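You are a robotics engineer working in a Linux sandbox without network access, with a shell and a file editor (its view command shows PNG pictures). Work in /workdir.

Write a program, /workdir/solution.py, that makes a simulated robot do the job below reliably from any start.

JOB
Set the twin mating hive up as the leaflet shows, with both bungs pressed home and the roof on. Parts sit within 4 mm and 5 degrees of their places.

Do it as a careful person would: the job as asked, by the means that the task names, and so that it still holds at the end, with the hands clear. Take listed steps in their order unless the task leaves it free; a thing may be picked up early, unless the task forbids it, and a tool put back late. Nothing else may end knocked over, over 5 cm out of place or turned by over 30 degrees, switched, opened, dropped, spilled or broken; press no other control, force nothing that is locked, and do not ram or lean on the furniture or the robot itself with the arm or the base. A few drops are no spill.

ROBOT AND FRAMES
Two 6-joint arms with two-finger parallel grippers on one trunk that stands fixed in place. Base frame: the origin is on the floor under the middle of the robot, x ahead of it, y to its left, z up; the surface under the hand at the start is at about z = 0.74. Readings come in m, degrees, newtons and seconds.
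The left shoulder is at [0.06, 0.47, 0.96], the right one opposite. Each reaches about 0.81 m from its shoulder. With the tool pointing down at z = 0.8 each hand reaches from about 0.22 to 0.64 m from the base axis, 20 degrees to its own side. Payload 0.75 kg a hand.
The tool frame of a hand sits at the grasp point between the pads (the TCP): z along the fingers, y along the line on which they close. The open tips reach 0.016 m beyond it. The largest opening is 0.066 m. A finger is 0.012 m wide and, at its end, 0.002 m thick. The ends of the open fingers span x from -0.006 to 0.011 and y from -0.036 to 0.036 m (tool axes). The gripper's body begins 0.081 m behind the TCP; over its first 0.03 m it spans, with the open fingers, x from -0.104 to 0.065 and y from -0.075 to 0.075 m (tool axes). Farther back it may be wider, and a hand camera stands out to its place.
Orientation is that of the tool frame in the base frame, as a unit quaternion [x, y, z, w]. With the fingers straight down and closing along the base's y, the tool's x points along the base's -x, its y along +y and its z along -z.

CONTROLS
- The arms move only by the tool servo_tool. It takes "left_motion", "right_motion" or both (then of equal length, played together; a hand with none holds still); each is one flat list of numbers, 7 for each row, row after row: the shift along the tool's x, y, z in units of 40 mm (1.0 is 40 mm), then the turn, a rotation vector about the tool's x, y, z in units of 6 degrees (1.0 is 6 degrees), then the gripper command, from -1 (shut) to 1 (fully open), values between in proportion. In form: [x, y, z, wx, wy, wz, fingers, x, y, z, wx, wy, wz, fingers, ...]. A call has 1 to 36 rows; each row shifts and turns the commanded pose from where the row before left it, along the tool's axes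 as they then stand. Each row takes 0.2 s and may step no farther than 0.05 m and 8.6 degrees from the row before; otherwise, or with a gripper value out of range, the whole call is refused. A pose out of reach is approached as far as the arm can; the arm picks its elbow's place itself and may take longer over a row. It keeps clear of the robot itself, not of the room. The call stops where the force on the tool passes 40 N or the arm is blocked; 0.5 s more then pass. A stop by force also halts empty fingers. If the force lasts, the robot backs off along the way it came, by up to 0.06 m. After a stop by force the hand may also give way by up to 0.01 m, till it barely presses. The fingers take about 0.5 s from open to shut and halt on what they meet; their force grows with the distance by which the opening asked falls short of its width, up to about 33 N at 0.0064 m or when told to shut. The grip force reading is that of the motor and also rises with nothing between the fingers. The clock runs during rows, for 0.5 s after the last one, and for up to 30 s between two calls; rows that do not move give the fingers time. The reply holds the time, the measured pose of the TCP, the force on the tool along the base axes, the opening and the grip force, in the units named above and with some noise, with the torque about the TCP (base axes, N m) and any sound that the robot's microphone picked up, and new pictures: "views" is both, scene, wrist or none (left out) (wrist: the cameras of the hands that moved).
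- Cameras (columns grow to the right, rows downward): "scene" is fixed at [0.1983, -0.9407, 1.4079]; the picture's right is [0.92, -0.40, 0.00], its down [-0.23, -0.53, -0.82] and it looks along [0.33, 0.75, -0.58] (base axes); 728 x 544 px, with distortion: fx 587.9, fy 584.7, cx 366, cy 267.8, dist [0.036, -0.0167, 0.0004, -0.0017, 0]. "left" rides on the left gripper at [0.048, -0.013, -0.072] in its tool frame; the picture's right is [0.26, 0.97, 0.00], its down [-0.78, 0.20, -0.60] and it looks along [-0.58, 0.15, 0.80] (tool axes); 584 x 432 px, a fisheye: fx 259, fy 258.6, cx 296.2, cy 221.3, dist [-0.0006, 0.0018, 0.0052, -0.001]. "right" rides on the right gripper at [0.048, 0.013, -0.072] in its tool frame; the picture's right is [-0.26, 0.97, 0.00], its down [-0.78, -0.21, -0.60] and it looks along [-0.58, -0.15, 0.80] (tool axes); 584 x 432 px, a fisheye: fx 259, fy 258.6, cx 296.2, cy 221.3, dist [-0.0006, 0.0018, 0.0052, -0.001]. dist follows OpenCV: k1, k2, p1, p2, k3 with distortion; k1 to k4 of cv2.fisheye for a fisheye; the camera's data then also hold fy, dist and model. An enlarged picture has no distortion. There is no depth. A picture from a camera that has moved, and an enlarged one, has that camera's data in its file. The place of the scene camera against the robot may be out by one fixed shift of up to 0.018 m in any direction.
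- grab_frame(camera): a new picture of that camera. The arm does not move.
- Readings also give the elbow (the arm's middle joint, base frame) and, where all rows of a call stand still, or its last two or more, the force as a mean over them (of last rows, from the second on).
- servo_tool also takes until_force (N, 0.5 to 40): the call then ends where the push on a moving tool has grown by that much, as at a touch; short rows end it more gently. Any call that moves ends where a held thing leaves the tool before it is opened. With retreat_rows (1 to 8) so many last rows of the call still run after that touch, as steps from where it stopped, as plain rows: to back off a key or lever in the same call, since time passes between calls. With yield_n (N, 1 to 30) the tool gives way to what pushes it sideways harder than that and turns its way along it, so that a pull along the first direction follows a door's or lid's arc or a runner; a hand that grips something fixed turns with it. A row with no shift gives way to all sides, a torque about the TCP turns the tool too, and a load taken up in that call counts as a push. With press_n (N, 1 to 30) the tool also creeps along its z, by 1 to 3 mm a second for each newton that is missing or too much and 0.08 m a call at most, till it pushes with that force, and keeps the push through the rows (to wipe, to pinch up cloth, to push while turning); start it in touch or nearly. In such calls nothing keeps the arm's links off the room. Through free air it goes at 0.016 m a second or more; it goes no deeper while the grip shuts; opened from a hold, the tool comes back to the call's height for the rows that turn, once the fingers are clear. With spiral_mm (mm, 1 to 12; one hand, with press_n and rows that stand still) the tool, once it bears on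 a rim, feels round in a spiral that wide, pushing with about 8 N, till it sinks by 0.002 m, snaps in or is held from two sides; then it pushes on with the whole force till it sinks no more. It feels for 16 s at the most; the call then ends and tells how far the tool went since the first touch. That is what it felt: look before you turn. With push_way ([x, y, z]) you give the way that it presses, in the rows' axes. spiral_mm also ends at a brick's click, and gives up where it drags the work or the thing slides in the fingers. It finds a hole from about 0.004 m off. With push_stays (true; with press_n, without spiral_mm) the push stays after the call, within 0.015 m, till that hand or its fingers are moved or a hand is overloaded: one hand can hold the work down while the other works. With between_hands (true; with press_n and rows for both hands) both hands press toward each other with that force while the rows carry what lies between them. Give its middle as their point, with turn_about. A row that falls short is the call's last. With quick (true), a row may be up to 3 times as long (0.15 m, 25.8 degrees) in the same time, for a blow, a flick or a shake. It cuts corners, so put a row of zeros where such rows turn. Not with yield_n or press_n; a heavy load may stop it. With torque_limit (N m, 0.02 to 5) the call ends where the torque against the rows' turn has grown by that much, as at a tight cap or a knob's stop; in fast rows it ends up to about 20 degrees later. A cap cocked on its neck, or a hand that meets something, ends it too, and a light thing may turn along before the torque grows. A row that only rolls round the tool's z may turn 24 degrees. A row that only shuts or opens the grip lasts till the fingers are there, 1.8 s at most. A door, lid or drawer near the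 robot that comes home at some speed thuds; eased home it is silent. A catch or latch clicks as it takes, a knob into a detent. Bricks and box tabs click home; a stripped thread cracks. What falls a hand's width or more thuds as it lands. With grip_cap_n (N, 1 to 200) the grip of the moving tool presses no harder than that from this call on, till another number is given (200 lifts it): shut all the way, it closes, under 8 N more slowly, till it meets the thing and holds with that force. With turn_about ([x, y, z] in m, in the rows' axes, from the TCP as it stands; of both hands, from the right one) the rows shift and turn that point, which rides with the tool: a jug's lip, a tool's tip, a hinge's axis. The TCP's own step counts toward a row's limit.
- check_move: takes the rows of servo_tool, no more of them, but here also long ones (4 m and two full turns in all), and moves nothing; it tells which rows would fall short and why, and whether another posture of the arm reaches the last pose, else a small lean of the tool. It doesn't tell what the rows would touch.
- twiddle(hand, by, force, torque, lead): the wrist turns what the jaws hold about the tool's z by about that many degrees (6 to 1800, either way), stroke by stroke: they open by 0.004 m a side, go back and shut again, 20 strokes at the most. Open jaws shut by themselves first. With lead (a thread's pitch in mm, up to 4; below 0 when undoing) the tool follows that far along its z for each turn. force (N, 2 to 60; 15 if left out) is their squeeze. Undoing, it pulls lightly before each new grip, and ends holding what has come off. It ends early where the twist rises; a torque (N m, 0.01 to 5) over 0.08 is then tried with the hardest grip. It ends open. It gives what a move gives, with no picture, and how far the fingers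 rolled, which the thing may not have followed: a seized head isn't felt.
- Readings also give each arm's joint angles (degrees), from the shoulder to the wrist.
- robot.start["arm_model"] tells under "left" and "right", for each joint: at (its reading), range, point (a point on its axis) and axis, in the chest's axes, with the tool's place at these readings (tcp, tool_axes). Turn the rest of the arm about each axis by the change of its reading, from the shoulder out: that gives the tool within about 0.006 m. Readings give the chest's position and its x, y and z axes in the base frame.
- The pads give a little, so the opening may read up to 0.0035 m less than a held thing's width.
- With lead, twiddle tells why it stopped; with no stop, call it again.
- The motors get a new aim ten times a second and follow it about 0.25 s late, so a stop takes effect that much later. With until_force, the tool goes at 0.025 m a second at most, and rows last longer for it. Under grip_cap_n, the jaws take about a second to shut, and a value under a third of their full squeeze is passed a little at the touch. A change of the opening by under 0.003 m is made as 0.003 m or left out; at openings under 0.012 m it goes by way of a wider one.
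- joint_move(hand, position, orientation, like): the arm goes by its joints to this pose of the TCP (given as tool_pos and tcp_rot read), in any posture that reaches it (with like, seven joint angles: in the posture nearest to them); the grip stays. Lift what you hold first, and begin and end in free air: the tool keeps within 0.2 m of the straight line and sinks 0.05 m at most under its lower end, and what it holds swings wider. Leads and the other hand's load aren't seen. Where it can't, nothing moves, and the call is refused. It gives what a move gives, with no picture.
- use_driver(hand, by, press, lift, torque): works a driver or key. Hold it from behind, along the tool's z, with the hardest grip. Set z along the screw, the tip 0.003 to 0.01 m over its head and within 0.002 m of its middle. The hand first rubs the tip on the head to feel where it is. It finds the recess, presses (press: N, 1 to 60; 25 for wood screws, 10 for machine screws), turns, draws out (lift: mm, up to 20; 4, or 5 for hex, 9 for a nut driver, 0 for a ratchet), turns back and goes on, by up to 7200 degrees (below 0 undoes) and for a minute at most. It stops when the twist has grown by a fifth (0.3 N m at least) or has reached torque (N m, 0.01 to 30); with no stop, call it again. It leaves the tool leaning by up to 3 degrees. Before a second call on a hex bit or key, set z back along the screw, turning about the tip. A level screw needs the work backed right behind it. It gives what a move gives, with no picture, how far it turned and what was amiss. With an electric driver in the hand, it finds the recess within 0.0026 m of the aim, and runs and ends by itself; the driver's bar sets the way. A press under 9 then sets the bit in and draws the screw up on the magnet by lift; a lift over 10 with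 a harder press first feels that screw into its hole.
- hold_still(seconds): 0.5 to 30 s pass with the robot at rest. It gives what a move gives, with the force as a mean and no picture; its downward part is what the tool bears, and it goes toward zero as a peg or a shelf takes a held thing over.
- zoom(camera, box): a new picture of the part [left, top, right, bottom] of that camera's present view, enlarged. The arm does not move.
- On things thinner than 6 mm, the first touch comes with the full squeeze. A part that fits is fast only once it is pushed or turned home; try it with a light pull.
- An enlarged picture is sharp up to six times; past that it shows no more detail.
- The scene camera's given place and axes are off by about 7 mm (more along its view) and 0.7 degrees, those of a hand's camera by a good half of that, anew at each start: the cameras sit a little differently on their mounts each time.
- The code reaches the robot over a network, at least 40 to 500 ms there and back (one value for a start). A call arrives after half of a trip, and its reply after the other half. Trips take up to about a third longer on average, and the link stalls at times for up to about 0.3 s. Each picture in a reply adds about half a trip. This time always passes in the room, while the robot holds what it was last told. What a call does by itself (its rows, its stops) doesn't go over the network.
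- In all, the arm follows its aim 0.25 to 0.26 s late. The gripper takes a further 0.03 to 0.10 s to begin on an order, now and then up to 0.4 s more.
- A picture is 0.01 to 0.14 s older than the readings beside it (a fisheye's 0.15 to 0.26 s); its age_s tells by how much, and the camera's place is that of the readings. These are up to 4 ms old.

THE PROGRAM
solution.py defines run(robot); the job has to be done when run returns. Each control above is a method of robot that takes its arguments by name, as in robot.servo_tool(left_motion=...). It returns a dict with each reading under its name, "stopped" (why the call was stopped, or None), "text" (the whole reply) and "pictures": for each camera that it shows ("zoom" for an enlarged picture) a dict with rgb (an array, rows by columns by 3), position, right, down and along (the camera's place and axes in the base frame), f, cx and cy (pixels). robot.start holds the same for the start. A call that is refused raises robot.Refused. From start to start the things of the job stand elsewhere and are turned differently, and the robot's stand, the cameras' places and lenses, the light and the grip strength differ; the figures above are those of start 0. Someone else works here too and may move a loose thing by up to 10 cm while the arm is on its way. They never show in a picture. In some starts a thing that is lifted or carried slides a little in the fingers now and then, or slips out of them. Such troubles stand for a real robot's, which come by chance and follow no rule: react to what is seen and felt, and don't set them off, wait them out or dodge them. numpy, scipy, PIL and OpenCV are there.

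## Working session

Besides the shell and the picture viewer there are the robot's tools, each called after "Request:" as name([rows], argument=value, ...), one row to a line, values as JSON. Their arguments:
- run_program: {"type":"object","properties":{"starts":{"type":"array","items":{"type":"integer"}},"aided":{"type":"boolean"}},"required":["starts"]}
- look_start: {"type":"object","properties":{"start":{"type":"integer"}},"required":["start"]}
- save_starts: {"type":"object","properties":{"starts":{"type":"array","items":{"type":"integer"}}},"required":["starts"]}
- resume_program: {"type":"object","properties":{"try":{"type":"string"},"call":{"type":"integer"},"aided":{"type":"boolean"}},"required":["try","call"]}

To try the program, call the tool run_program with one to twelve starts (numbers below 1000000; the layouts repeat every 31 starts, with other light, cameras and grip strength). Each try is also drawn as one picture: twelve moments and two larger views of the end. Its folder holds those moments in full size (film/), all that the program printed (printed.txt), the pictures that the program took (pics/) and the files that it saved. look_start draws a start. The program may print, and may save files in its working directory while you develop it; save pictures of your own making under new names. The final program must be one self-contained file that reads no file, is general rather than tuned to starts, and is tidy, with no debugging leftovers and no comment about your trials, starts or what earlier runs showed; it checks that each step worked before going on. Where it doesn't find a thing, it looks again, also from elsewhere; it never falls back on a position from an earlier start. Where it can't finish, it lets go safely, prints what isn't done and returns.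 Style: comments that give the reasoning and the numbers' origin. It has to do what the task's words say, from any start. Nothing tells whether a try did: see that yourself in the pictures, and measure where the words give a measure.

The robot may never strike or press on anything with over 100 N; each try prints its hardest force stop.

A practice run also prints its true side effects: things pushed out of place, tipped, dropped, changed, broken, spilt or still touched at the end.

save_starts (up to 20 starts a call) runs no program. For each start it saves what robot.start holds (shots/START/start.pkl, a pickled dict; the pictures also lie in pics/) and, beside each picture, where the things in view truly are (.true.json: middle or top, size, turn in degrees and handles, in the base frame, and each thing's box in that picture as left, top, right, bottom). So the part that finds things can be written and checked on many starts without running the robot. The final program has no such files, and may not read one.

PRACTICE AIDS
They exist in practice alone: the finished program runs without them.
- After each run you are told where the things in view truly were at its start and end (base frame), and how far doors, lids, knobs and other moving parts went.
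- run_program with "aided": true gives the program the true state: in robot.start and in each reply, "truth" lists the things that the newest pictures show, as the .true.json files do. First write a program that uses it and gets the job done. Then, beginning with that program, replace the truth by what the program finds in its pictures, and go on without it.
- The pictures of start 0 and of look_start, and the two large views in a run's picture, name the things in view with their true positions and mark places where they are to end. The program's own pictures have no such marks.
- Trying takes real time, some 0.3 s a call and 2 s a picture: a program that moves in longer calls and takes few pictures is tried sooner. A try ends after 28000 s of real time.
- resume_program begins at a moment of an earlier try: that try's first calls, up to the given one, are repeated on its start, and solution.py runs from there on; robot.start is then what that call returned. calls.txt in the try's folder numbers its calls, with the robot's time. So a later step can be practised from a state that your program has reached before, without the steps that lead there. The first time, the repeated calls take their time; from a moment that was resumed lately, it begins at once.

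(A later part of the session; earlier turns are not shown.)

```bash
cd /workdir; cat src/30_arms.py src/35_grips.py
```

```text
# ---------------------------------------------------------------------------------------------
# The arms.  Lengths and ranges are those of robot.start["arm_model"]; the six angles here are
# waist, shoulder, elbow, forearm roll, wrist bend and wrist roll, with the same signs on both
# sides.  The hand's sizes come from its description and from its outline in the pictures.
# ---------------------------------------------------------------------------------------------

HANDS = ("left", "right")
SIDE = {"left": -1, "right": 1}
OTHER_HAND = {"left": "right", "right": "left"}
UPPER_ARM, FOREARM, HAND_LENGTH = np.array([0.05955, 0, 0.3]), 0.3, 0.1997
JOINT_AXES = (2, 1, 1, 2, 1, 2)
# The elbow stays clear of the stretched arm and the wrist clear of the straight one: at both the
# robot cannot follow small steps.
LOWEST, HIGHEST = np.radians([-150, -95, 28, -165, 10, -168]), np.radians([150, 68.5, 165, 165, 120, 168])
FULL_OPENING = 0.066
PINCH = np.array([4.6, 0, 12.0]) * MM       # the middle of the fingertips' pads, in the tool frame
FINGERTIP = np.array([4.6, 0, 15.5]) * MM


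def shoulder(hand):
    return np.array([0.06, -0.47 * SIDE[hand], 0.96])


def links(angles, hand):
    """The frames behind each of the six joints and, last, the tool's."""
    angles = np.asarray(angles, float)
    steps = (shoulder(hand), np.zeros(3), UPPER_ARM, FOREARM * UP, np.zeros(3), np.zeros(3))
    frames, M = [], np.eye(4)
    for joint, step in enumerate(steps):
        M = M @ pose(turn(JOINT_AXES[joint], angles[..., joint]), step)
        frames.append(M)
    return frames + [M @ shift(z=HAND_LENGTH)]


def forward(angles, hand):
    return links(angles, hand)[-1]


def solve(tool, hand):
    """Joint angles for tool poses: elbow up, wrist bent downwards.  Too far a pose gives a straight arm."""
    wrist = tool[..., :3, 3] - tool[..., :3, 2] * HAND_LENGTH - shoulder(hand)
    upper, crook = np.linalg.norm(UPPER_ARM), np.arctan2(UPPER_ARM[0], UPPER_ARM[2])
    bend = np.arccos(np.clip(((wrist ** 2).sum(-1) - upper ** 2 - FOREARM ** 2) / (2 * upper * FOREARM), -1, 1))
    waist = np.arctan2(wrist[..., 1], wrist[..., 0])
    lean = (np.arctan2(np.hypot(wrist[..., 0], wrist[..., 1]), wrist[..., 2])
            - np.arctan2(FOREARM * np.sin(bend), upper + FOREARM * np.cos(bend)) - crook)
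    W = np.swapaxes(turn(2, waist) @ turn(1, lean + bend + crook), -1, -2) @ tool[..., :3, :3]
    return np.stack([waist, lean, bend + crook, np.arctan2(W[..., 1, 2], W[..., 0, 2]),
                     np.arccos(np.clip(W[..., 2, 2], -1, 1)), np.arctan2(W[..., 2, 1], -W[..., 2, 0])], -1)


def jacobian(angles, hand):
    """The tool's small motion, in its own axes, for a small turn of each joint."""
    frames = links(angles, hand)
    back = inverse(frames[-1])
    return np.stack([adjoint(back @ M)[:, 3 + axis] for M, axis in zip(frames, JOINT_AXES)], 1)


def make_robot_shapes():
    """A finger has y = 0 at its pad and grows outwards.  Only its three measured outlines are matched."""
    a, b, c, e = np.array([(9.69, 0.25, 15.52), (-0.37, -0.11, 14.68), (-19.62, 5.12, -40), (15.5, 14.61, -15)])
    blade = [(np.array([a, b, c, e, (9, 2, 14), (-0.4, 2, 14), (-19.6, 25, -40), (17, 6, -40), (17, 25, -40)]), DARK)]
    knuckle = block(-20, 19, 6, 36, -75, -24, DARK)
    steps = block(-3, 11, 0, 5, 7, 15.5, DARK) + block(-7, 13, 0, 9, -3, 7, DARK) + block(-14, 17, 0, 18, -24, -3, DARK)
    shapes = {}
    for side in (-1, 1):
        flip = np.array([1, side, 1])
        outlines = [(p * flip, (p + (q - p) * share) * flip) for p, q, share in ((a, b, 1), (b, c, 0.7), (a, e, 0.8))]
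        shapes[side] = Shape(*([(corners * flip, paint) for corners, paint in part + knuckle] for part in (blade, steps)),
                             edges=outlines)
    shapes["palm"] = Shape(block(-35, 35, -77, 77, -105, -75, DARK) + block(-106, -30, -25, 25, -140, -81, DARK)
                           + block(-38, 38, -38, 38, -235, -105, DARK), edges=[])
    shapes["camera"] = Shape(prism([(40, -70), (56, -66), (68, -82), (60, -100), (35, -100)], -28, 28, DARK), edges=[])
    shapes["forearm"] = Shape(block(-28, 28, -40, 40, -320, 10, DARK), edges=[])
    shapes["upper arm"] = Shape(block(-28, 28, -45, 45, 0, 325, DARK) + block(28, 80, -45, 45, 270, 325, DARK)
                                + block(-60, 60, -65, 65, -60, 50, DARK), edges=[])
    return shapes


def strain(angles):
    """How awkward postures are: 0 well inside the joints' ranges, some units near their ends, infinite beyond."""
    room = np.minimum(angles - LOWEST, HIGHEST - angles)
    cost = (np.maximum(1 - room / (18 * DEG), 0) ** 2).sum(-1) * 3
    # The wrist keeps off the arm's own pedestal.
    reach = (UPPER_ARM[0] * np.cos(angles[..., 1]) + UPPER_ARM[2] * np.sin(angles[..., 1])
             + FOREARM * np.sin(angles[..., 1] + angles[..., 2]))
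    return np.where((room > 0).all(-1) & (reach > 0.17), cost, np.inf)


FAR = 0.03      # clearance beyond this is not told apart


def clearances(frames, probes, obstacles):
    """For the bench and each obstacle, and for each of a stack of poses: how far the probes stay off.

    Each probe has x, y, z and a margin of its own.
    """
    points = apply(frames, probes[:, :3]).astype(np.float32)
    rooms = [(np.minimum(points[..., 2] - TABLE_Z, FAR) - probes[:, 3]).min(-1)]
    for shape, M in obstacles:
        local = (points - M[:3, 3].astype(np.float32)) @ M[:3, :3].astype(np.float32)
        near = ((local > shape.low - FAR) & (local < shape.high + FAR)).all(-1)
        room = np.full(near.shape, FAR, np.float32)
        room[near] = np.minimum(shape.distance(local[near]), FAR)
        rooms.append((room - probes[:, 3]).min(-1))
    return np.array(rooms)


def clearance(frames, probes, obstacles):
    return clearances(frames, probes, obstacles).min(0)


# Seen from above, a thing is told by how far it reaches in each of these directions.
COMPASS = turn(2, np.arange(144) * np.pi / 72)[:, :, 0].astype(np.float32)


def footprint(points):
    return (points.astype(np.float32) @ COMPASS.T).max(-2)


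def ground_gap(a, b):
    """The gap between two footprints; negative where they overlap."""
    return -(a + np.roll(b, len(COMPASS) // 2, -1)).min(-1)


# ---------------------------------------------------------------------------------------------
# The ways to hold each thing, and the places where the things belong.
# ---------------------------------------------------------------------------------------------

def hand_probes(parts, opening):
    """Points on the hand with their margins, which grow away from the fingertips: its turn is less sure than their place."""
    points = np.vstack([parts[side].probes + [0, side * opening / 2, 0] for side in (-1, 1)]
                       + [parts["palm"].probes, parts["camera"].probes])
    return np.c_[points, 0.03 * np.linalg.norm(points - PINCH, axis=1)]


def row_of(xs, ys, zs):
    return list(itertools.product(xs, ys, zs))


def both_signs(*values):
    return sorted({sign * value for value in values for sign in (-1, 1)})


X_AXIS, Y_AXIS, Z_AXIS = np.eye(3)
# For each kind: pinch points, closing axis and width (mm), and whether the hold is fit for setting
# the thing in its place.  The other holds serve to pick it up and hand it over.
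PINCHES = {
    "divider": [(row_of(both_signs(0, 18, 36), [0], [96]), Y_AXIS, 6, True),
                (row_of(both_signs(52), [0], [45, 75]) + row_of(both_signs(0, 36), [0], [10]), Y_AXIS, 6, False)],
    "feeder": [(row_of(both_signs(0, 15, 30, 40), [0], [75.5]), Y_AXIS, 32, True),
               (row_of(both_signs(42), [0], [20, 45]), Y_AXIS, 32, False),
               (row_of(both_signs(60), both_signs(8), [76.5]), Z_AXIS, 7, False)],
    "frame": [(row_of(both_signs(0, 14, 28, 38), [0], [86.5]), Y_AXIS, 22, True),
              (row_of(both_signs(49), [0], [20, 55]), Y_AXIS, 18, False),
              (row_of(both_signs(59), both_signs(5), [86.5]) + row_of([0], both_signs(7.5), [86.5]), Z_AXIS, 7, False)],
    "slide": [([(0, -14, 47)], X_AXIS, 12, True),
              (row_of([0], [-1.5], [14, 30, 46]), X_AXIS, 40, False),
              (row_of(both_signs(15), [-1.5], [31, 46]), Y_AXIS, 3, False),
              ([(0, -16, 46)], Z_AXIS, 18, False)],
    "cover": [(row_of(both_signs(46), both_signs(0, 20, 38), [17.5]), X_AXIS, 12, True)],
    "bung": [([(0, 0, 13.5)], X_AXIS, 35, True)],
    "roof": [(row_of(both_signs(0, 15), [0], [57]), Y_AXIS, 20, True)],
    "hive": [(row_of(both_signs(20, 55, 90), both_signs(66), [92]), Y_AXIS, 12, True),
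             (row_of(both_signs(128), both_signs(0, 35), [105]), X_AXIS, 12, True)],
}


# The hand as balls: centre, radius, and whether the ball goes along with a finger.
HAND_BALLS = np.array([(x * MM, side * y * MM, z * MM, radius * MM, on_finger) for x, y, z, radius, on_finger in (
    (4, 6, 8, 8, 1), (1, 12, -12, 14, 1), (0, 24, -48, 25, 1), (0, 45, -92, 38, 0), (-70, 0, -110, 38, 0),
    (52, 0, -83, 32, 0), (0, 0, -150, 45, 0)) for side in ((-1, 1) if y else (1,))])


class Grips:
    """All holds of one kind of thing, as tool poses in the thing's frame."""

    def __init__(self, kind, shape, parts):
        tools, widths, fit = [], [], []
        for pinches, axis, width, for_setting in PINCHES[kind]:
            down = -Z_AXIS if axis[2] == 0 else X_AXIS
            frames = [np.array([np.cross(y, down), y, down]).T @ turn(1, np.arange(0, 360, 7.5) * DEG) for y in (axis, -axis)]
            found = (pose(np.vstack(frames), np.array(pinches)[:, None] * MM) @ pose(p=-PINCH)).reshape(-1, 4, 4)
            # The open hand must get there without touching the thing itself.
            probes = hand_probes(parts, (width + 5) * MM)
            found = found[np.minimum(*(clearances(found @ shift(z=-back), probes, [(shape, np.eye(4))])[1]
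                                       for back in (0, 0.02))) > 0]
            if kind == "bung":
                found = (likenesses(kind)[:, None] @ found[found[:, 0, 1] > 0]).reshape(-1, 4, 4)
            tools += list(found)
            widths += [width * MM] * len(found)
            fit += [for_setting] * len(found)
        self.tools, self.widths, self.fit = np.array(tools), np.array(widths), np.array(fit)
        # A thing turns in the fingers the more easily the farther to one side its weight hangs.
        self.costs = np.linalg.norm((apply(self.tools, PINCH) - shape.centre)[:, :2], axis=1) / 0.04
        self.probes = hand_probes(parts, self.widths.max())

    def off_bench(self, M):
        """Which holds keep the hand off the bench while the thing lies at M."""
        return clearance(M @ self.tools, self.probes, []) > 2 * MM

    def beside(self, tools, widths):
        """For other holds of the same thing: the room between a hand there and one at each of these holds."""
        def balls(tools, widths):
            centres = HAND_BALLS[:, :3] + np.sign(HAND_BALLS[:, :3] * Y_AXIS) * (HAND_BALLS[:, 4] * widths[:, None] / 2)[..., None]
            return np.swapaxes(centres @ np.swapaxes(tools[:, :3, :3], 1, 2) + tools[:, None, :3, 3], 0, 1).astype(np.float32)

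        room = np.full((len(tools), len(self.tools)), FAR, np.float32)
        for (a, radius_a), (b, radius_b) in itertools.product(zip(balls(tools, widths), HAND_BALLS[:, 3]),
                                                              zip(balls(self.tools, self.widths), HAND_BALLS[:, 3])):
            np.minimum(room, cdist(a, b) - radius_a - radius_b, out=room)
        # The two arms come from opposite sides.
        return np.where(tools[:, :3, 2] @ self.tools[:, :3, 2].T < 0.2, room, -FAR)

    def passing_costs(self):
        return passing_cost(self.beside(self.tools, self.widths))


def passing_cost(room):
    return np.where(room > 6 * MM, 8 + ((FAR - room) / (10 * MM)) ** 2, np.inf)


def seat(x, y, z, yaw_deg):
    return standing(x * MM, y * MM, z * MM, yaw_deg * DEG)


# Each part's places in the hive's frame, in the leaflet's order.
SEATS = {
    "divider": [seat(0, 0, FLOOR, 90)],
    "feeder": [seat(x, 0, LEDGE - 73, 90) for x in FEEDER_SLOTS],
    "frame": [seat(x, 0, LEDGE - 83, 90) for x in FRAME_SLOTS],
    "slide": [seat(x, -72.5, FLOOR, 0) for x in ENTRANCES],
    "cover": [seat(x, 0, RIM - 4.5, 0) for x in COVER_PLACES],
    "bung": [seat(x, 0, RIM - 0.5, 0) for x in COVER_PLACES],
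    "roof": [seat(0, 0, 100, 0)],
}
# How far over its seat a part is clear of the hive.
HOVER = {"divider": 0.118, "feeder": 0.097, "frame": 0.107, "slide": 0.042, "cover": 0.03, "bung": 0.03, "roof": 0.05}


# How the things that can be put aside lie on the bench, as turns about their x axes in degrees: a
# slide rests on its back or on its tab.  Frames and the divider stay in their stands until needed.
RESTS = {"feeder": (0,), "slide": (-90, 64), "cover": (0,), "bung": (0,), "roof": (0,)}


def lying(shape, R, x=0.0, y=0.0):
    """The pose(s) of a thing that touches the bench in an attitude."""
    return pose(R, np.stack(np.broadcast_arrays(x, y, TABLE_Z - (R[..., 2, :] @ shape.hull.T).min(-1)), -1))


def likenesses(kind):
    """The turns after which a thing looks the same."""
    count = {"slide": 1, "hive": 1, "bung": 24}.get(kind, 2)
    return standing(0, 0, 0, np.arange(count) * 2 * np.pi / count)
```

```bash
cd /workdir; cat src/70_motion.py src/75_seeking.py
```

```text
# ---------------------------------------------------------------------------------------------
# Moving.  The joints stick: each one follows only once its command has crossed a band of friction.
# The program keeps count of where in that band each command stands and crosses it when a joint
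# has to turn round; what is left it takes out by the readings.
# ---------------------------------------------------------------------------------------------

FRICTION = np.radians([0.12, 0.66, 0.18, 0.1, 0.12, 0.1])       # half of each band, a little under its measure
SAG = np.radians([0, 0.55, 0, 0, 0, 0])                         # reading less command in the band's middle
SMALLEST_STEP = np.radians([0.03, 0.06, 0.08, 0.3, 0.3, 0.3])     # the wrist's joints move in jerks of this size
FAST, SLOW, CREEP = 0.03, 0.012, 0.004                          # metres in one row of 0.2 s
DRAWN_IN = np.radians([0, -20, 110, 0, 70, 0])


class Trouble(Exception):
    """A step did not go as planned."""


class Mover(Looker):
    def __init__(self, robot):
        super().__init__(robot)
        for arm in self.arms.values():
            arm.command, arm.slack, arm.fingers, arm.load = arm.read, np.zeros(6), 1.0, None
            arm.resting = self.resting_posture(arm.hand)

    # ---- room for the hands ----

    def hand_probes(self, opening):
        return hand_probes(self.robot_shapes, opening)

    def load_probes(self, name, held):
        points = apply(held, self.nodes[name].shape.probes)
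        return np.c_[points, np.zeros(len(points))]

    def around(self, *without):
        """The things that no hand holds."""
        return [name for name in self.things if name not in (*without, *(arm.load for arm in self.arms.values()))]

    def solids(self, names):
        return [(self.nodes[name].shape, self.pose(name)) for name in names]

    def hand_bodies(self, tool, opening):
        parts = self.robot_shapes
        return ([(parts[side], tool @ shift(y=side * opening / 2)) for side in (-1, 1)]
                + [(parts["palm"], tool), (parts["camera"], tool)])

    def arm_bodies(self, hand):
        arm = self.arms[hand]
        found = self.hand_bodies(self.pose(hand), arm.opening) + [(self.robot_shapes["forearm"], links(arm.angles, hand)[3])]
        return found + ([(self.nodes[arm.load].shape, self.pose(arm.load))] if arm.load else [])

    # ---- single calls ----

    def anchor(self, hand):
        """The robot does not tell its command, and a sum of rows drifts; in free air the readings give it."""
        arm = self.arms[hand]
        arm.command = forward(arm.angles - SAG + arm.slack, hand)

    def send(self, hand, commands, fingers=None, **options):
        """Plays commanded poses; two still rows at the end let the arm come to rest before a picture."""
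        arm = self.arms[hand]
        commands = np.concatenate([[arm.command], commands, [commands[-1]] * 2])
        steps = difference(commands[:-1], commands[1:]) / np.repeat([40 * MM, 6 * DEG], 3)
        fingers = np.broadcast_to(arm.fingers if fingers is None else fingers, len(steps))
        rows, arm.fingers = np.c_[steps, fingers], fingers[-1]
        for first in range(0, len(rows), 36):
            part = rows[first:first + 36]
            reply = self.robot.servo_tool(**{f"{hand}_motion": part.ravel().tolist()}, **options)
            self.note(reply)
            arm.command = commands[first + len(part)]
            short = [key for key in reply if "out of reach" in key]
            if reply["stopped"] or short:
                self.anchor(hand)
                raise Trouble(f"the {hand} arm stopped: {reply['stopped'] or reply[short[0]]}")
        return reply

    def play(self, hand, path, pace, afresh=False):
        """Leads the readings along a path of joint angles, starting and ending softly.

        afresh: the command's lead over the readings, as left by pressing on something, is given up.
        """
        arm = self.arms[hand]
        path = np.vstack([arm.angles, path])
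        tools = forward(path, hand)
        distances, angles = gap(tools[:-1], tools[1:])
        turning = np.maximum(angles, abs(np.diff(path, axis=0)).max(1)) / (5 * DEG * np.sqrt(pace / FAST))
        rows = np.r_[0, np.cumsum(np.maximum(distances / pace, turning) + 1e-9)]
        speeds = np.arange(1.0, np.ceil(rows[-1] + min(rows[-1], 2)) + 1)
        speeds = np.minimum(np.minimum(speeds, speeds[::-1]), 3)
        done = np.cumsum(speeds) / speeds.sum()
        wanted = np.stack([np.interp(done * rows[-1], rows, joint) for joint in path.T], 1)
        lead = solve(arm.command, hand) - arm.angles - arm.slack
        commands, before = [], arm.angles
        for share, angles in zip(done, wanted):
            arm.slack = np.clip(arm.slack + 2 * FRICTION * (angles - before) / SMALLEST_STEP, -FRICTION, FRICTION)
            commands.append(angles + arm.slack + lead - afresh * share * (lead + SAG))
            before = angles
        self.send(hand, forward(np.array(commands), hand))

    def set_opening(self, hand, opening):
        self.send(hand, [self.arms[hand].command], np.clip(2 * opening / FULL_OPENING - 1, -1, 1))

    # ---- short, exact moves ----

    def glide(self, hand, tool, pace=SLOW, point=PINCH, afresh=False):
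        """Takes the hand to a true pose, with a point of it going straight."""
        arm = self.arms[hand]
        goal = self.reading_for(hand, tool)
        change = solve(goal, hand) - arm.angles
        if (change + arm.angles < LOWEST - 8 * DEG).any() or (change + arm.angles > HIGHEST + 8 * DEG).any():
            raise Trouble(f"the {hand} arm cannot reach that far")
        # Wrist joints with less than a jerk to go stay put; the big joints bring the point to its place.
        change[3:][abs(change[3:]) < SMALLEST_STEP[3:]] = 0
        about = pose(p=point)
        for _ in range(2):
            angles = arm.angles + change
            slope = adjoint(inverse(about))[:3] @ jacobian(angles, hand)[:, :3]
            change[:3] += np.linalg.solve(slope, difference(forward(angles, hand) @ about, goal @ about)[:3])
        goal = forward(arm.angles + change, hand)
        count = 2 + int(gap(arm.read, goal)[0] / 0.02 + gap(arm.read, goal)[1] / (10 * DEG))
        path = solve(blend(arm.read @ about, goal @ about, np.linspace(0, 1, count)[1:]) @ inverse(about), hand)
        self.play(hand, path, pace, afresh)

    def miss(self, hand, tool, point=PINCH):
        """How far a point of the hand lies off its place, in the base's axes, and the hand's turn off its own."""
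        now = self.pose(hand)
        return apply(now, point) - apply(tool, point), gap(now, tool)[1]

    def settle(self, hand, tool, within, pace=SLOW, point=PINCH, tries=6, height=5 * MM):
        """Glides to a pose and corrects until the point is within a distance of its place.

        The shoulder's wide band of friction makes the height coarser than the rest, so a height
        that is near enough is left alone.
        """
        for attempt in range(tries + 1):
            off, angle = self.miss(hand, tool, point)
            if np.linalg.norm(off[:2]) < within and abs(off[2]) < height and angle < 0.6 * DEG + within / 0.25:
                return True
            if attempt < tries:
                self.glide(hand, shift(z=off[2] * (abs(off[2]) < 0.7 * height)) @ tool, pace, point)
        return False

    def rise(self, hand, height):
        """Lifts the hand straight up.  After a push the first part of the way only takes the push off."""
        goal = shift(z=height) @ self.pose(hand)
        for _ in range(3):
            self.glide(hand, goal, afresh=True)
            if self.miss(hand, goal)[0][2] > -7 * MM:
                break
        self.anchor(hand)

    def press(self, hand, force, rows=6, sway=None):
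        """Lets the hand sink until it pushes with a force; sway lists shifts to go through meanwhile."""
        arm = self.arms[hand]
        before, shifts = arm.angles, np.zeros((rows, 3)) if sway is None else sway
        self.send(hand, pose(p=shifts) @ arm.command, press_n=force, push_way=(-UP @ arm.read[:3, :3]).tolist())
        arm.slack = np.clip(arm.slack + 2 * FRICTION * (arm.angles - before) / SMALLEST_STEP, -FRICTION, FRICTION)
        self.anchor(hand)

    # ---- long moves ----

    def ways(self, hand, start, end):
        """Joint paths between two postures, the plainest first."""
        count = 4 + int(abs(end - start).max() / (4 * DEG))
        shares = np.linspace(0, 1, count)[:, None]
        straight = start + (end - start) * shares
        # With the arm's own turn taken out, the hand can turn about one axis: a load then stays level.
        first, last = (turn(2, -angles[0]) @ forward(angles, hand)[:3, :3] for angles in (start, end))
        spin = Rotation.from_matrix(last @ first.T).as_rotvec()
        wrists = links(straight, hand)[4][:, :3, 3]
        for lift in (0, 0.04, 0.08, 0.14):
            raised = wrists + lift * np.minimum(4 * np.minimum(shares, 1 - shares), 1) * UP
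            turns = [turn(2, straight[:, 0]) @ Rotation.from_rotvec(shares * vector).as_matrix() @ first
                     for vector in (spin, spin - 2 * np.pi * unit(spin))]
            for R in turns + [forward(straight, hand)[:, :3, :3]]:
                path = solve(pose(R, raised) @ shift(z=HAND_LENGTH), hand)
                if (abs(np.diff(path, axis=0)).max() < 25 * DEG and (path > LOWEST - 8 * DEG).all()
                        and (path < HIGHEST + 8 * DEG).all()):
                    yield path
            if not lift:
                yield straight

    def route(self, hand, start, end):
        """A path that is as clear of everything as its two ends allow, or None."""
        arm = self.arms[hand]
        probes = self.hand_probes(arm.opening)
        if arm.load:
            probes = np.vstack([probes, self.load_probes(arm.load, self.nodes[arm.load].local)])
        obstacles = self.solids(self.around()) + self.arm_bodies(OTHER_HAND[hand])
        error = inverse(arm.read) @ self.pose(hand)
        for path in self.ways(hand, start, end):
            tools = forward(path, hand) @ error
            room = clearance(tools, probes, obstacles)
            from_ends = [np.linalg.norm(tools[:, :3, 3] - tools[i, :3, 3], axis=1) / 6 + room[i] - 3 * MM for i in (0, -1)]
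            if (room > np.minimum(np.minimum(*from_ends), 0.018)).all():
                return path
        return None

    def travel(self, hand, tool):
        """Takes the hand, and what it holds, through free air to a little over a true pose: it may end a centimetre low."""
        start, end = self.arms[hand].angles, solve(self.reading_for(hand, shift(z=0.009) @ tool), hand)
        path = self.route(hand, start, end)
        # Otherwise the arm draws in and rises, swings, and reaches out again.
        for height in (0.5, 1.0):
            if path is None:
                drawn = [np.r_[angles[0], angles[1:3] + height * (DRAWN_IN - angles)[1:3], angles[3:]] for angles in (start, end)]
                legs = [self.route(hand, a, b) for a, b in itertools.pairwise([start, *drawn, end])]
                path = np.vstack(legs) if all(leg is not None for leg in legs) else None
        if path is None:
            raise Trouble(f"the {hand} arm finds no free way")
        self.play(hand, path, FAST, afresh=True)
        self.anchor(hand)

    def resting_posture(self, hand):
        """The arm turned outwards, so that it hides as little of the bench from the scene camera as it can."""
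        view, parts = self.pose("scene camera"), self.robot_shapes
        spots = np.stack(np.meshgrid(np.linspace(0.24, 0.8, 20), np.linspace(-0.7, 0.6, 40), TABLE_Z), -1).reshape(-1, 3)
        rays = apply(inverse(view), spots)

        def hidden(angles):
            frames = links(angles, hand)
            bodies = [(parts["upper arm"], frames[1]), (parts["forearm"], frames[3])] + self.hand_bodies(frames[6], FULL_OPENING)
            return np.sum(trace(bodies, view, rays)[1] >= 0) + 3 * abs(angles[0])

        return min((np.radians([-SIDE[hand] * waist, lean, elbow, 0, 60, 0]) for waist in (45, 70, 90, 110, 125)
                    for lean, elbow in ((-20, 110), (15, 90), (-45, 135))), key=hidden)

    def rest(self, hand):
        arm = self.arms[hand]
        if abs(arm.angles - arm.resting).max() > 12 * DEG:
            self.travel(hand, forward(arm.resting, hand))


# ---------------------------------------------------------------------------------------------
# Looking about with the hands' cameras.
# ---------------------------------------------------------------------------------------------

class Seeker(Mover):
    def view_from(self, hand, target, distance, preferred):
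        """A free hand pose whose camera looks at a point from near a direction, or None."""
        count, rng = 1500, self.rng
        R = (turn(2, rng.uniform(-np.pi, np.pi, count)) @ turn(0, np.pi + rng.uniform(0.1, 1.0, count))
             @ turn(2, rng.uniform(-np.pi, np.pi, count)))
        cameras = pose(R, target - distance * R[:, :, 2])
        tools = cameras @ inverse(self.nodes[f"{hand} camera"].local)
        angles = solve(tools, hand)
        cost = strain(angles) + 0.3 * abs(angles[:, [3, 5]]).sum(1) - 4 * R[:, :, 2] @ unit(preferred)
        best = np.argsort(cost)[:60]
        room = clearance(tools[best], self.hand_probes(self.arms[hand].opening), self.solids(self.around()))
        # Things not yet found are no taller than this, the flask and the leaflet apart.
        best = best[(room > 0.02) & np.isfinite(cost[best]) & (tools[best, 2, 3] > TABLE_Z + 0.16)]
        return tools[best[0]] if len(best) else None

    def review(self, camera, names):
        """Looks at things; those that are gone become missing."""
        for name, seen in self.look(camera, names).items():
            if seen is False:
                self.lose(name)

    def unseated(self):
        return [name for name in self.around(*ROUGH) if name not in self.seated]

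    def look_from(self, hand, tool):
        self.rest(OTHER_HAND[hand])
        self.travel(hand, tool)
        self.look(hand, self.unseated())
        if self.missing:
            self.discover(hand)

    def survey(self):
        """The first look round.  Seeing the same things through all three cameras also ties these together."""
        for hand in HANDS:
            self.rest(hand)
        self.discover("scene")
        for hand, (x, y) in itertools.product(HANDS, ((0.45, 0.35), (0.5, 0.08))):
            self.look_from(hand, self.view_from(hand, np.array([x, -y * SIDE[hand], 0.76]), 0.36, [0.6, 0.2 * SIDE[hand], -1]))

    def in_view(self, view, spots, bodies, widest):
        seen = apply(inverse(view), spots)
        shown = np.flatnonzero(unit(seen)[:, 2] > np.cos(widest))
        return shown[trace(bodies, view, seen[shown] / seen[shown, 2:])[0] > seen[shown, 2] - 0.01]

    def seek(self, wanted, views=8):
        """Looks for things through the scene camera, then from wherever a hand sees most of what is left."""
        for hand in HANDS:
            self.rest(hand)
        self.discover("scene")
        low, high = self.bench_span(SURE_BENCH)
        spots = BENCH_GRID[::2, ::2].reshape(-1, 3) + 0.01 * UP
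        spots = spots[((spots[:, :2] > low) & (spots[:, :2] < high)).all(1) & (spots[:, 0] < 0.8)]
        odds, things = np.ones(len(spots)), self.solids(self.around())
        for place, _ in self.missing.values():
            if place is not None:
                odds += 60 * np.exp(-0.5 * (np.linalg.norm((spots - place)[:, :2], axis=1) / 0.08) ** 2)
        odds[self.in_view(self.pose("scene camera"), spots, self.bodies(), 0.55)] *= 0.2
        for _ in range(views):
            if not any(name in self.missing for name in wanted):
                return
            choices = []
            for target, hand in itertools.product(self.rng.choice(spots, 10, p=odds / odds.sum()), HANDS):
                tool = None if self.arms[hand].load else self.view_from(hand, target, 0.3, self.rng.normal(size=3) - 2 * UP)
                if tool is not None:
                    view = tool @ self.nodes[f"{hand} camera"].local
                    shown = self.in_view(view, spots, things + self.hand_bodies(tool, self.arms[hand].opening)[:2], 0.55)
                    choices.append((hand, tool, shown[np.linalg.norm(spots[shown] - view[:3, 3], axis=1) < 0.42]))
            if choices:
                hand, tool, shown = max(choices, key=lambda choice: odds[choice[2]].sum())
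                odds[shown] *= 0.15
                self.look_from(hand, tool)
```

```bash
cd /workdir; cat src/80_handling.py
```

```text
# ---------------------------------------------------------------------------------------------
# Taking hold of things, putting them aside, and passing them from hand to hand.  Ways to do so
# are compared by a cost; an easy hold costs about 2.
# ---------------------------------------------------------------------------------------------

BACK_OFF = 0.05             # a hand comes and goes this far along its fingers
LINE_UP = 9 * MM            # the height of a hand is good to about 5 mm
SQUEEZE = 0.005             # the opening may read 3.5 mm less than a held thing's width, known to 1.5 mm
REGRASP, IN_THE_WAY = 16, 25        # putting a thing down to take it anew; putting another aside first
NO_ROOM = 60                        # taking a thing for which the hand reaches no free spot

Plan = collections.namedtuple("Plan", "cost hand name grip tool width")


def leaning(rng, count):
    """Random attitudes of a hand that points down, leaning towards its camera or away from it."""
    return pose(turn(2, rng.uniform(-np.pi, np.pi, count)) @ turn(1, np.pi - rng.uniform(0, 62 * DEG, count))
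                @ turn(2, rng.choice((0, np.pi), count) + rng.normal(size=count) * 12 * DEG))


class Handler(Seeker):
    def __init__(self, robot):
        super().__init__(robot)
        self.grips = {kind: Grips(kind, self.shapes[kind], self.robot_shapes) for kind in PINCHES}
        self.tried, self.keep_clear = [], []

    # ---- rating holds ----

    def loose(self, *without):
        """The things that could be put aside."""
        return [name for name in self.around(*without) if kind_of(name) in RESTS and name not in self.seated]

    def reach_cost(self, hand, *tools):
        """The strain of passing through several stacks of tool poses, one after the other."""
        angles = np.array([solve(stack, hand) for stack in tools])
        swing = abs(angles - angles[0]).max((0, -1))
        return strain(angles).max(0) + np.where(swing < 60 * DEG, (swing / (40 * DEG)) ** 2, np.inf)

    def rooms_for(self, tools, opening, names):
        """The hand's least clearances from the bench and from some things, on its way to these poses."""
        probes, solids = self.hand_probes(opening), self.solids(names)
        return np.min([clearances(tools @ shift(z=-back), probes, solids) for back in (0, 0.02, BACK_OFF)], axis=0)

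    def rate(self, hand, tools, openings, lift, names, loose=()):
        """The cost of each tool pose among some things, and of the straight way up from there."""
        cost = self.reach_cost(hand, tools, shift(z=lift) @ tools, tools @ shift(z=-BACK_OFF))
        openings, movable = np.broadcast_to(openings, cost.shape), np.array([[name in loose] for name in (None, *names)])
        for opening in np.unique(openings[np.isfinite(cost)]):
            some = np.flatnonzero(np.isfinite(cost) & (openings == opening))
            rooms = self.rooms_for(tools[some], opening, names)
            cost[some] += np.where(rooms > np.where(movable, MM, -2 * MM), (np.maximum(6 * MM - rooms, 0) / (4 * MM)) ** 2,
                                   np.where(movable, IN_THE_WAY, np.inf)).sum(0)
        # The hand's camera sees most from above.
        return cost + 0.5 * (1 - tools[:, 2, 0]) + 0.7 * (1 + tools[:, 2, 2])

    def lift_for(self, name):
        """How far a thing has to rise to be free of all round it."""
        lifts = np.array([0.025, 0.04, 0.06, 0.08, 0.1, 0.12])
        probes = self.load_probes(name, np.eye(4))
        room = clearance(pose(p=np.outer(lifts, UP)) @ self.pose(name), probes, self.solids(self.around(name)))
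        return lifts[np.argmax(room > min(0.012, room.max() - MM))]

    def plan_taking(self, name, values=None, loose=()):
        """The best way to take a thing; values tell for each hand what each hold costs from then on."""
        grips, M, lift, plans = self.grips[kind_of(name)], self.pose(name), self.lift_for(name), []
        for hand in HANDS:
            cost = grips.costs + (0 if values is None else values[hand])
            some = np.flatnonzero(np.isfinite(cost))
            cost[some] += self.rate(hand, M @ grips.tools[some], grips.widths[some] + 0.01, lift, self.around(name), loose)
            # A hold that was used on this thing before has not done the job.
            for plan in self.tried:
                if (plan.hand, plan.name) == (hand, name):
                    distance, angle = gap(plan.tool, grips.tools)
                    cost += 3 * np.exp(-distance / 0.03 - angle / (30 * DEG))
            best = np.argmin(cost)
            plans.append(Plan(cost[best], hand, name, best, grips.tools[best], grips.widths[best]))
        return min(plans, key=lambda plan: plan.cost)

    def in_the_way(self, tool, opening, loose):
        """The loose things that a hand would touch on its way to a pose; that way is noted to be kept clear."""
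        points = apply(np.array([tool, tool @ shift(z=-BACK_OFF)]), self.hand_probes(opening)[:, :3]).reshape(-1, 3)
        blockers = [name for name, room in zip(loose, self.rooms_for(tool, opening, loose)[1:]) if room <= MM]
        if blockers:
            self.keep_clear.append(footprint(points[points[:, 2] < points[:, 2].min() + 0.09]))
        return blockers

    def pick_up(self, plan, pinned=()):
        """Takes a thing as planned, or else the first thing that has to be put aside for that."""
        if not np.isfinite(plan.cost):
            return self.draw_out(plan.name)
        pinned = (*pinned, plan.name)
        blockers = self.in_the_way(self.pose(plan.name) @ plan.tool, plan.width + 0.01, self.loose(*pinned))
        if blockers and plan.cost >= IN_THE_WAY:
            self.pick_up_any(blockers, pinned)
        else:
            self.take(plan)

    def pick_up_any(self, names, pinned=()):
        self.pick_up(min((self.plan_clearing(name, pinned) for name in names), key=lambda plan: plan.cost), pinned)

    # ---- one hand ----

    def inspect(self, hand, name, *more):
        """Looks through the hand's camera at a thing, and at others if they show."""
        gone = [other for other, seen in self.look(hand, [*more, name]).items() if seen is False and other not in FIXTURES]
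        for other in gone:
            if other in self.around():
                self.lose(other)
        if gone:
            raise Trouble(f"the {gone[0]} is not where it was")

    def neighbours(self, name):
        """What may have been moved into the way, or helps to tell where the hand is."""
        return [other for other in self.unseated()
                if other != name and ground_gap(self.footprint(name), self.footprint(other)) < 0.1]

    def reach_for(self, hand, name, tool, width):
        """Brings the open fingers round a thing, correcting by what the hand's camera shows."""
        # The fingers open as far as leaves equal room inside and outside of them.
        openings = np.minimum(width + np.array([0.026, 0.02, 0.015, 0.01]), FULL_OPENING)
        rooms = [min(self.rooms_for(self.pose(name) @ tool, opening, self.around(name)).min(), (opening - width) / 2)
                 for opening in openings]
        self.set_opening(hand, openings[np.argmax(rooms)])
        self.travel(hand, self.pose(name) @ tool @ shift(z=-BACK_OFF))
        before = self.pose(name)
        self.inspect(hand, name, *self.neighbours(name))
        if gap(before @ tool, self.pose(name) @ tool)[0] > 0.02:
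            raise Trouble(f"the {name} has moved")
        self.glide(hand, self.pose(name) @ tool @ shift(z=-0.02))
        self.inspect(hand, name)
        self.settle(hand, self.pose(name) @ tool @ shift(z=-0.02), 2 * MM)
        self.glide(hand, self.pose(name) @ tool, CREEP)
        if np.linalg.norm(self.miss(hand, self.pose(name) @ tool)[0]) > 0.012:
            raise Trouble(f"the {hand} hand does not get round the {name}")
        self.settle(hand, self.pose(name) @ tool, 1.8 * MM, CREEP, tries=3, height=2 * MM)

    def grip(self, hand, name, grip):
        """Shuts the fingers on a thing; it then lies centred between them and flat against their pads."""
        arm, grips = self.arms[hand], self.grips[kind_of(name)]
        tool, width = grips.tools[grip], grips.widths[grip]
        self.set_opening(hand, 0)
        if not max(width - SQUEEZE, MM) < arm.opening < width + 3 * MM:
            raise Trouble(f"the {hand} hand missed the {name}")
        about = pose(p=PINCH)
        off = difference(about, inverse(self.pose(hand)) @ self.pose(name) @ tool @ about) * [1, 0, 1, 0, 1, 0]
        held = about @ motion(off) @ inverse(about) @ inverse(tool)
        own = adjoint(inverse(held) @ about)
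        self.add(name, hand, held, own @ spread([1.5, 0.5, 1.5], [2, 2.5, 2]) @ own.T, self.nodes[name].shape)
        self.nodes[name].play = own @ spread([3, 0.3, 3], [1.5, 5, 1.5]) @ own.T
        arm.load, arm.width = name, width

    def take(self, plan):
        hand, lift = plan.hand, self.lift_for(plan.name)
        self.tried.append(plan)
        self.rest(OTHER_HAND[hand])
        self.reach_for(hand, plan.name, plan.tool, plan.width)
        self.grip(hand, plan.name, plan.grip)
        self.rise(hand, lift)
        self.check_load(hand)

    def holds(self, hand):
        arm = self.arms[hand]
        return arm.opening > max(arm.width - SQUEEZE, MM)

    def check_load(self, hand):
        if not self.holds(hand):
            raise Trouble(f"the {self.arms[hand].load} slipped out of the {hand} hand")
        self.inspect(hand, self.arms[hand].load)

    def withdraw(self, hand, opening):
        """Opens the fingers and draws them back along themselves."""
        self.set_opening(hand, opening)
        self.glide(hand, self.pose(hand) @ shift(z=-0.02), CREEP)
        self.glide(hand, self.pose(hand) @ shift(z=0.02 - BACK_OFF), afresh=True)
        self.anchor(hand)

    def let_go(self, hand, parent=None, leeway=0.009):
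        arm = self.arms[hand]
        name, arm.load = arm.load, None
        self.attach(name, parent)
        self.loosen(name, spread(1.5, 1.5))
        self.nodes[name].play = FREE_PLAY
        if parent is None and self.pose(name)[2, 2] > 0.98 and self.pose(name)[2, 3] < TABLE_Z + 0.012:
            self.level(name)
        self.withdraw(hand, arm.width + leeway)

    # ---- with a fingertip ----

    def touch_down(self, hand, name, tool, force):
        """Sets the shut fingers down on a thing, at a pose in its frame."""
        self.set_opening(hand, 0)
        self.travel(hand, shift(z=0.025) @ self.pose(name) @ tool)
        self.inspect(hand, name)
        self.settle(hand, shift(z=LINE_UP) @ self.pose(name) @ tool, 2 * MM, point=FINGERTIP)
        self.glide(hand, self.pose(name) @ tool, CREEP, FINGERTIP)
        self.press(hand, force, rows=12)

    def draw_out(self, name):
        """Draws a thing that no hand can take over the bench by a fingertip: nearer, and into the open."""
        rng, shape, M, others = self.rng, self.nodes[name].shape, self.pose(name), self.around(name)
        eye, rays = self.middle(name) + UP, np.c_[rng.normal(size=(30000, 2)) * 0.012, -np.ones(30000)]
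        nearness = shape.cast(apply(inverse(M), eye), rays @ M[:3, :3])[0]
        spots = eye + rays[nearness > 0] / nearness[nearness > 0, None]
        # The thing does not tip over where the finger bears on it low down and well inside its foot.
        hull = apply(M, shape.hull)
        inside = -ground_gap(footprint(hull[hull[:, 2] < hull[:, 2].min() + 3 * MM]), footprint(spots[:, None]))
        tipping = np.maximum(0.7 * (spots[:, 2] - hull[:, 2].min()) + 8 * MM - inside, 0) / MM
        tools = leaning(rng, len(spots)) @ pose(p=-FINGERTIP)
        tools[:, :3, 3] += spots + 3 * MM * UP
        pulls = COMPASS[::6] * 0.07
        ways = np.maximum(self.footprint(name) + pulls @ COMPASS.T, self.footprint(name))
        gaps = np.min([self.bench_gap(ways)] + [ground_gap(ways, self.footprint(other)) for other in others], axis=0)
        plans = []
        for hand in HANDS:
            cost = self.rate(hand, tools, 0, 0.02, others) + tipping
            best = np.argsort(cost)[:30]
            for pull, room in zip(pulls, gaps):
                total = cost[best] + max(0.02 - room, 0) / 0.005 + rng.uniform(0, 1) + sum(
                    self.rate(hand, pose(p=share * pull) @ tools[best], 0, 0.02, others) for share in (0.5, 1))
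                total += np.linalg.norm((eye + pull - shoulder(hand))[:2]) / 0.01
                plans.append((total.min(), hand, tools[best[np.argmin(total)]], pull))
        cost, hand, tool, pull = min(plans, key=lambda plan: plan[0])
        if not np.isfinite(cost):
            raise Trouble(f"no hand can get at the {name}")
        self.rest(OTHER_HAND[hand])
        self.touch_down(hand, name, inverse(M) @ tool, 2)
        self.press(hand, 2, sway=np.outer(np.linspace(0, 1, 20), pull))
        self.rise(hand, 0.05)
        self.set_opening(hand, FULL_OPENING)
        self.lose(name)
        self.discover(hand)

    # ---- putting things down ----

    def bench_gap(self, prints):
        """How far footprints stay inside the bench's edges."""
        low, high = self.bench_span()
        return (np.r_[high, -low] - prints[..., ::len(COMPASS) // 4]).min(-1)

    def free_spots(self, name, count=9000):
        """Poses at which a thing can be left, and their costs."""
        kind, shape, rng = kind_of(name), self.nodes[name].shape, self.rng
        others, cells = self.around(name), BENCH_GRID[self.bench_seen]
        zones = np.array([self.footprint(other) for other in others] + [zone - 0.008 for zone in self.keep_clear])
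        room = ground_gap(footprint(cells[:, None])[:, None], zones).min(1)
        reach = np.min([np.linalg.norm((cells - shoulder(hand))[:, :2], axis=1) for hand in HANDS], axis=0)
        cells = cells[(room > np.sort(shape.high - shape.low)[1] / 2) & (reach < 0.68)]
        R = turn(2, rng.uniform(-np.pi, np.pi, count)) @ turn(0, rng.choice(RESTS.get(kind, (-90, 90)), count) * DEG)
        spots = lying(shape, R, *(rng.choice(cells, count) - R @ shape.centre).T[:2]) if len(cells) else np.zeros((0, 4, 4))
        prints = footprint(apply(spots, shape.hull))
        gaps = np.min([self.bench_gap(prints) + 0.015] + [ground_gap(prints, zone) for zone in zones], axis=0)
        cells = np.rint((apply(spots, shape.samples)[..., :2] - BENCH_GRID[0, 0, :2]) / 0.01).astype(int)
        bare = self.bench_seen[tuple(np.clip(cells, 0, np.array(self.bench_seen.shape) - 1).T)].mean(0)
        good = (gaps > 0.012) & (bare > 0.7)
        spots, costs = spots[good], (np.maximum(0.05 - gaps[good], 0) / 0.016) ** 2
        # One cover also lies well on the battens of the other.
        for other in self.loose(name):
            if kind == kind_of(other) == "cover" and self.pose(other)[2, 3] < TABLE_Z + 3 * MM:
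                stacked = self.pose(other) @ standing(0, 0, shape.high[2], np.arange(24) * 15 * DEG)
                prints = footprint(apply(stacked, shape.hull))
                gaps = np.min([ground_gap(prints, zone) for zone in np.delete(zones, others.index(other), 0)], axis=0)
                spots, costs = np.vstack([spots, stacked[gaps > 0.005]]), np.r_[costs, np.full(np.sum(gaps > 0.005), 5.0)]
        return spots, costs + np.linalg.norm(spots[:, :2, 3] - self.pose(name)[:2, 3], axis=1) / 0.2

    def plan_clearing(self, name, pinned=()):
        """The best way to take a thing that is only to be put aside."""
        grips, (spots, costs) = self.grips[kind_of(name)], self.free_spots(name)
        some = self.rng.permutation(len(spots))[:300]
        poses = spots[some, None] @ grips.tools
        return self.plan_taking(name, {hand: (strain(solve(poses, hand)) + costs[some, None]).min(0, initial=NO_ROOM)
                                       for hand in HANDS}, self.loose(name, *pinned))

    def choose_spot(self, hand, values):
        """The free spot within the hand's reach from which the thing is best taken again."""
        name = self.arms[hand].load
        grips, (spots, costs) = self.grips[kind_of(name)], self.free_spots(name)
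        # A thing that was taken from a higher place may have to drop the last bit, as the hand meets the bench first.
        held, opening = inverse(self.nodes[name].local), self.arms[hand].width + 0.01
        drops = np.clip(-clearance(spots @ held, self.hand_probes(opening), []), 0, 0.025)
        spots[:, 2, 3] += drops
        costs += drops / (3 * MM) + self.rate(hand, spots @ held, opening, 0.04, self.around())
        order = np.argsort(costs)[:min(400, np.isfinite(costs).sum())]
        spots, costs = spots[order], costs[order]
        if not len(spots):
            raise Trouble(f"there is no room to put the {name} down")
        # First by the arms' reach alone, then exactly for the best few.
        later = np.full(len(spots), 100.0)
        for tilt, taker in itertools.product(np.unique(spots[:, 2, 1].round(1)), HANDS):
            some = np.flatnonzero(spots[:, 2, 1].round(1) == tilt)
            value = grips.costs + (0 if values is None else values[taker])
            holds = np.flatnonzero(grips.off_bench(spots[some[0]]) & np.isfinite(value))
            holds = holds[np.argsort(value[holds] + self.rng.uniform(0, 4, len(holds)))[:120]]
            cost = strain(solve(spots[some, None] @ grips.tools[holds], taker)) + value[holds]
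            later[some] = np.minimum(later[some], cost.min(1, initial=np.inf))

        def total(index):
            with self.imagining({name: spots[index]}):
                return costs[index] + min(self.plan_taking(name, values).cost, 100)

        return spots[min(np.argsort(costs + later)[:5], key=total)]

    def put_down(self, hand, values=None):
        name = self.arms[hand].load
        spot = self.choose_spot(hand, values)

        def aim(height):
            return shift(z=height) @ spot @ inverse(self.nodes[name].local)

        self.rest(OTHER_HAND[hand])
        self.travel(hand, aim(0.04))
        self.inspect(hand, name, *self.neighbours(name))
        self.glide(hand, aim(0.012))
        self.settle(hand, aim(0.012), 4 * MM, tries=2)
        self.glide(hand, aim(0.002), CREEP)
        self.press(hand, 2)
        self.let_go(hand, leeway=0.014)
        self.inspect(hand, name)

    def put_down_blind(self, hand):
        """Puts down a thing of which it is not known how it lies in the fingers."""
        name = self.arms[hand].load
        tool = self.choose_spot(hand, None) @ inverse(self.nodes[name].local)
        self.travel(hand, shift(z=self.nodes[name].shape.radius) @ tool)
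        self.press(hand, 2, rows=30)
        self.let_go(hand, leeway=0.03)
        self.lose(name)

    # ---- two hands ----

    def meeting(self, giver, held, tool):
        """Where in the air a thing is best passed on, and the cost; held and tool are the two holds."""
        count, taker = 4000, OTHER_HAND[giver]
        places = self.rng.uniform((0.26, -0.16, 0.98), (0.42, 0.16, 1.08), (count, 3))
        given = pose(Rotation.random(count, self.rng).as_matrix(), places)
        M = given @ inverse(held)
        tools = {giver: given, taker: M @ tool}
        cost = sum(self.reach_cost(hand, stack, stack @ shift(z=-BACK_OFF)) + abs(solve(stack, hand)[:, 3:]).sum(1) / 6
                   for hand, stack in tools.items())
        # Each wrist stays on its own side and over the thing, and the thing hangs as upright as it can.
        left, right = (apply(tools[hand], -HAND_LENGTH * UP) for hand in HANDS)
        cost += 1 - M[:, 2, 2] + np.where((left[:, 1] - right[:, 1] > 0.24) & (np.minimum(left, right)[:, 2] > 0.98), 0, np.inf)
        return M[np.argmin(cost)], cost.min()

    def passing_costs(self, giver, values):
        """The cost of handing a thing over, for each hold of the taker's."""
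        arm = self.arms[giver]
        grips, held = self.grips[kind_of(arm.load)], inverse(self.nodes[arm.load].local)
        return values[OTHER_HAND[giver]] + grips.costs + passing_cost(grips.beside(held[None], np.array([arm.width]))[0])

    def pass_on(self, giver, costs):
        taker, arm = OTHER_HAND[giver], self.arms[giver]
        name = arm.load
        grips, held = self.grips[kind_of(name)], inverse(self.nodes[name].local)
        plans = [(*self.meeting(giver, held, grips.tools[grip]), grip) for grip in np.argsort(costs)[:25]]
        M, cost, grip = min(plans, key=lambda plan: plan[1] + costs[plan[2]])
        if not np.isfinite(cost + costs[grip]):
            raise Trouble(f"the {name} cannot be handed over")
        self.rest(taker)
        self.travel(giver, M @ held)
        self.check_load(giver)
        self.reach_for(taker, name, grips.tools[grip], grips.widths[grip])
        self.grip(taker, name, grip)
        arm.load = None
        self.withdraw(giver, arm.width + 0.016)
        self.check_load(taker)
        self.rest(giver)
```

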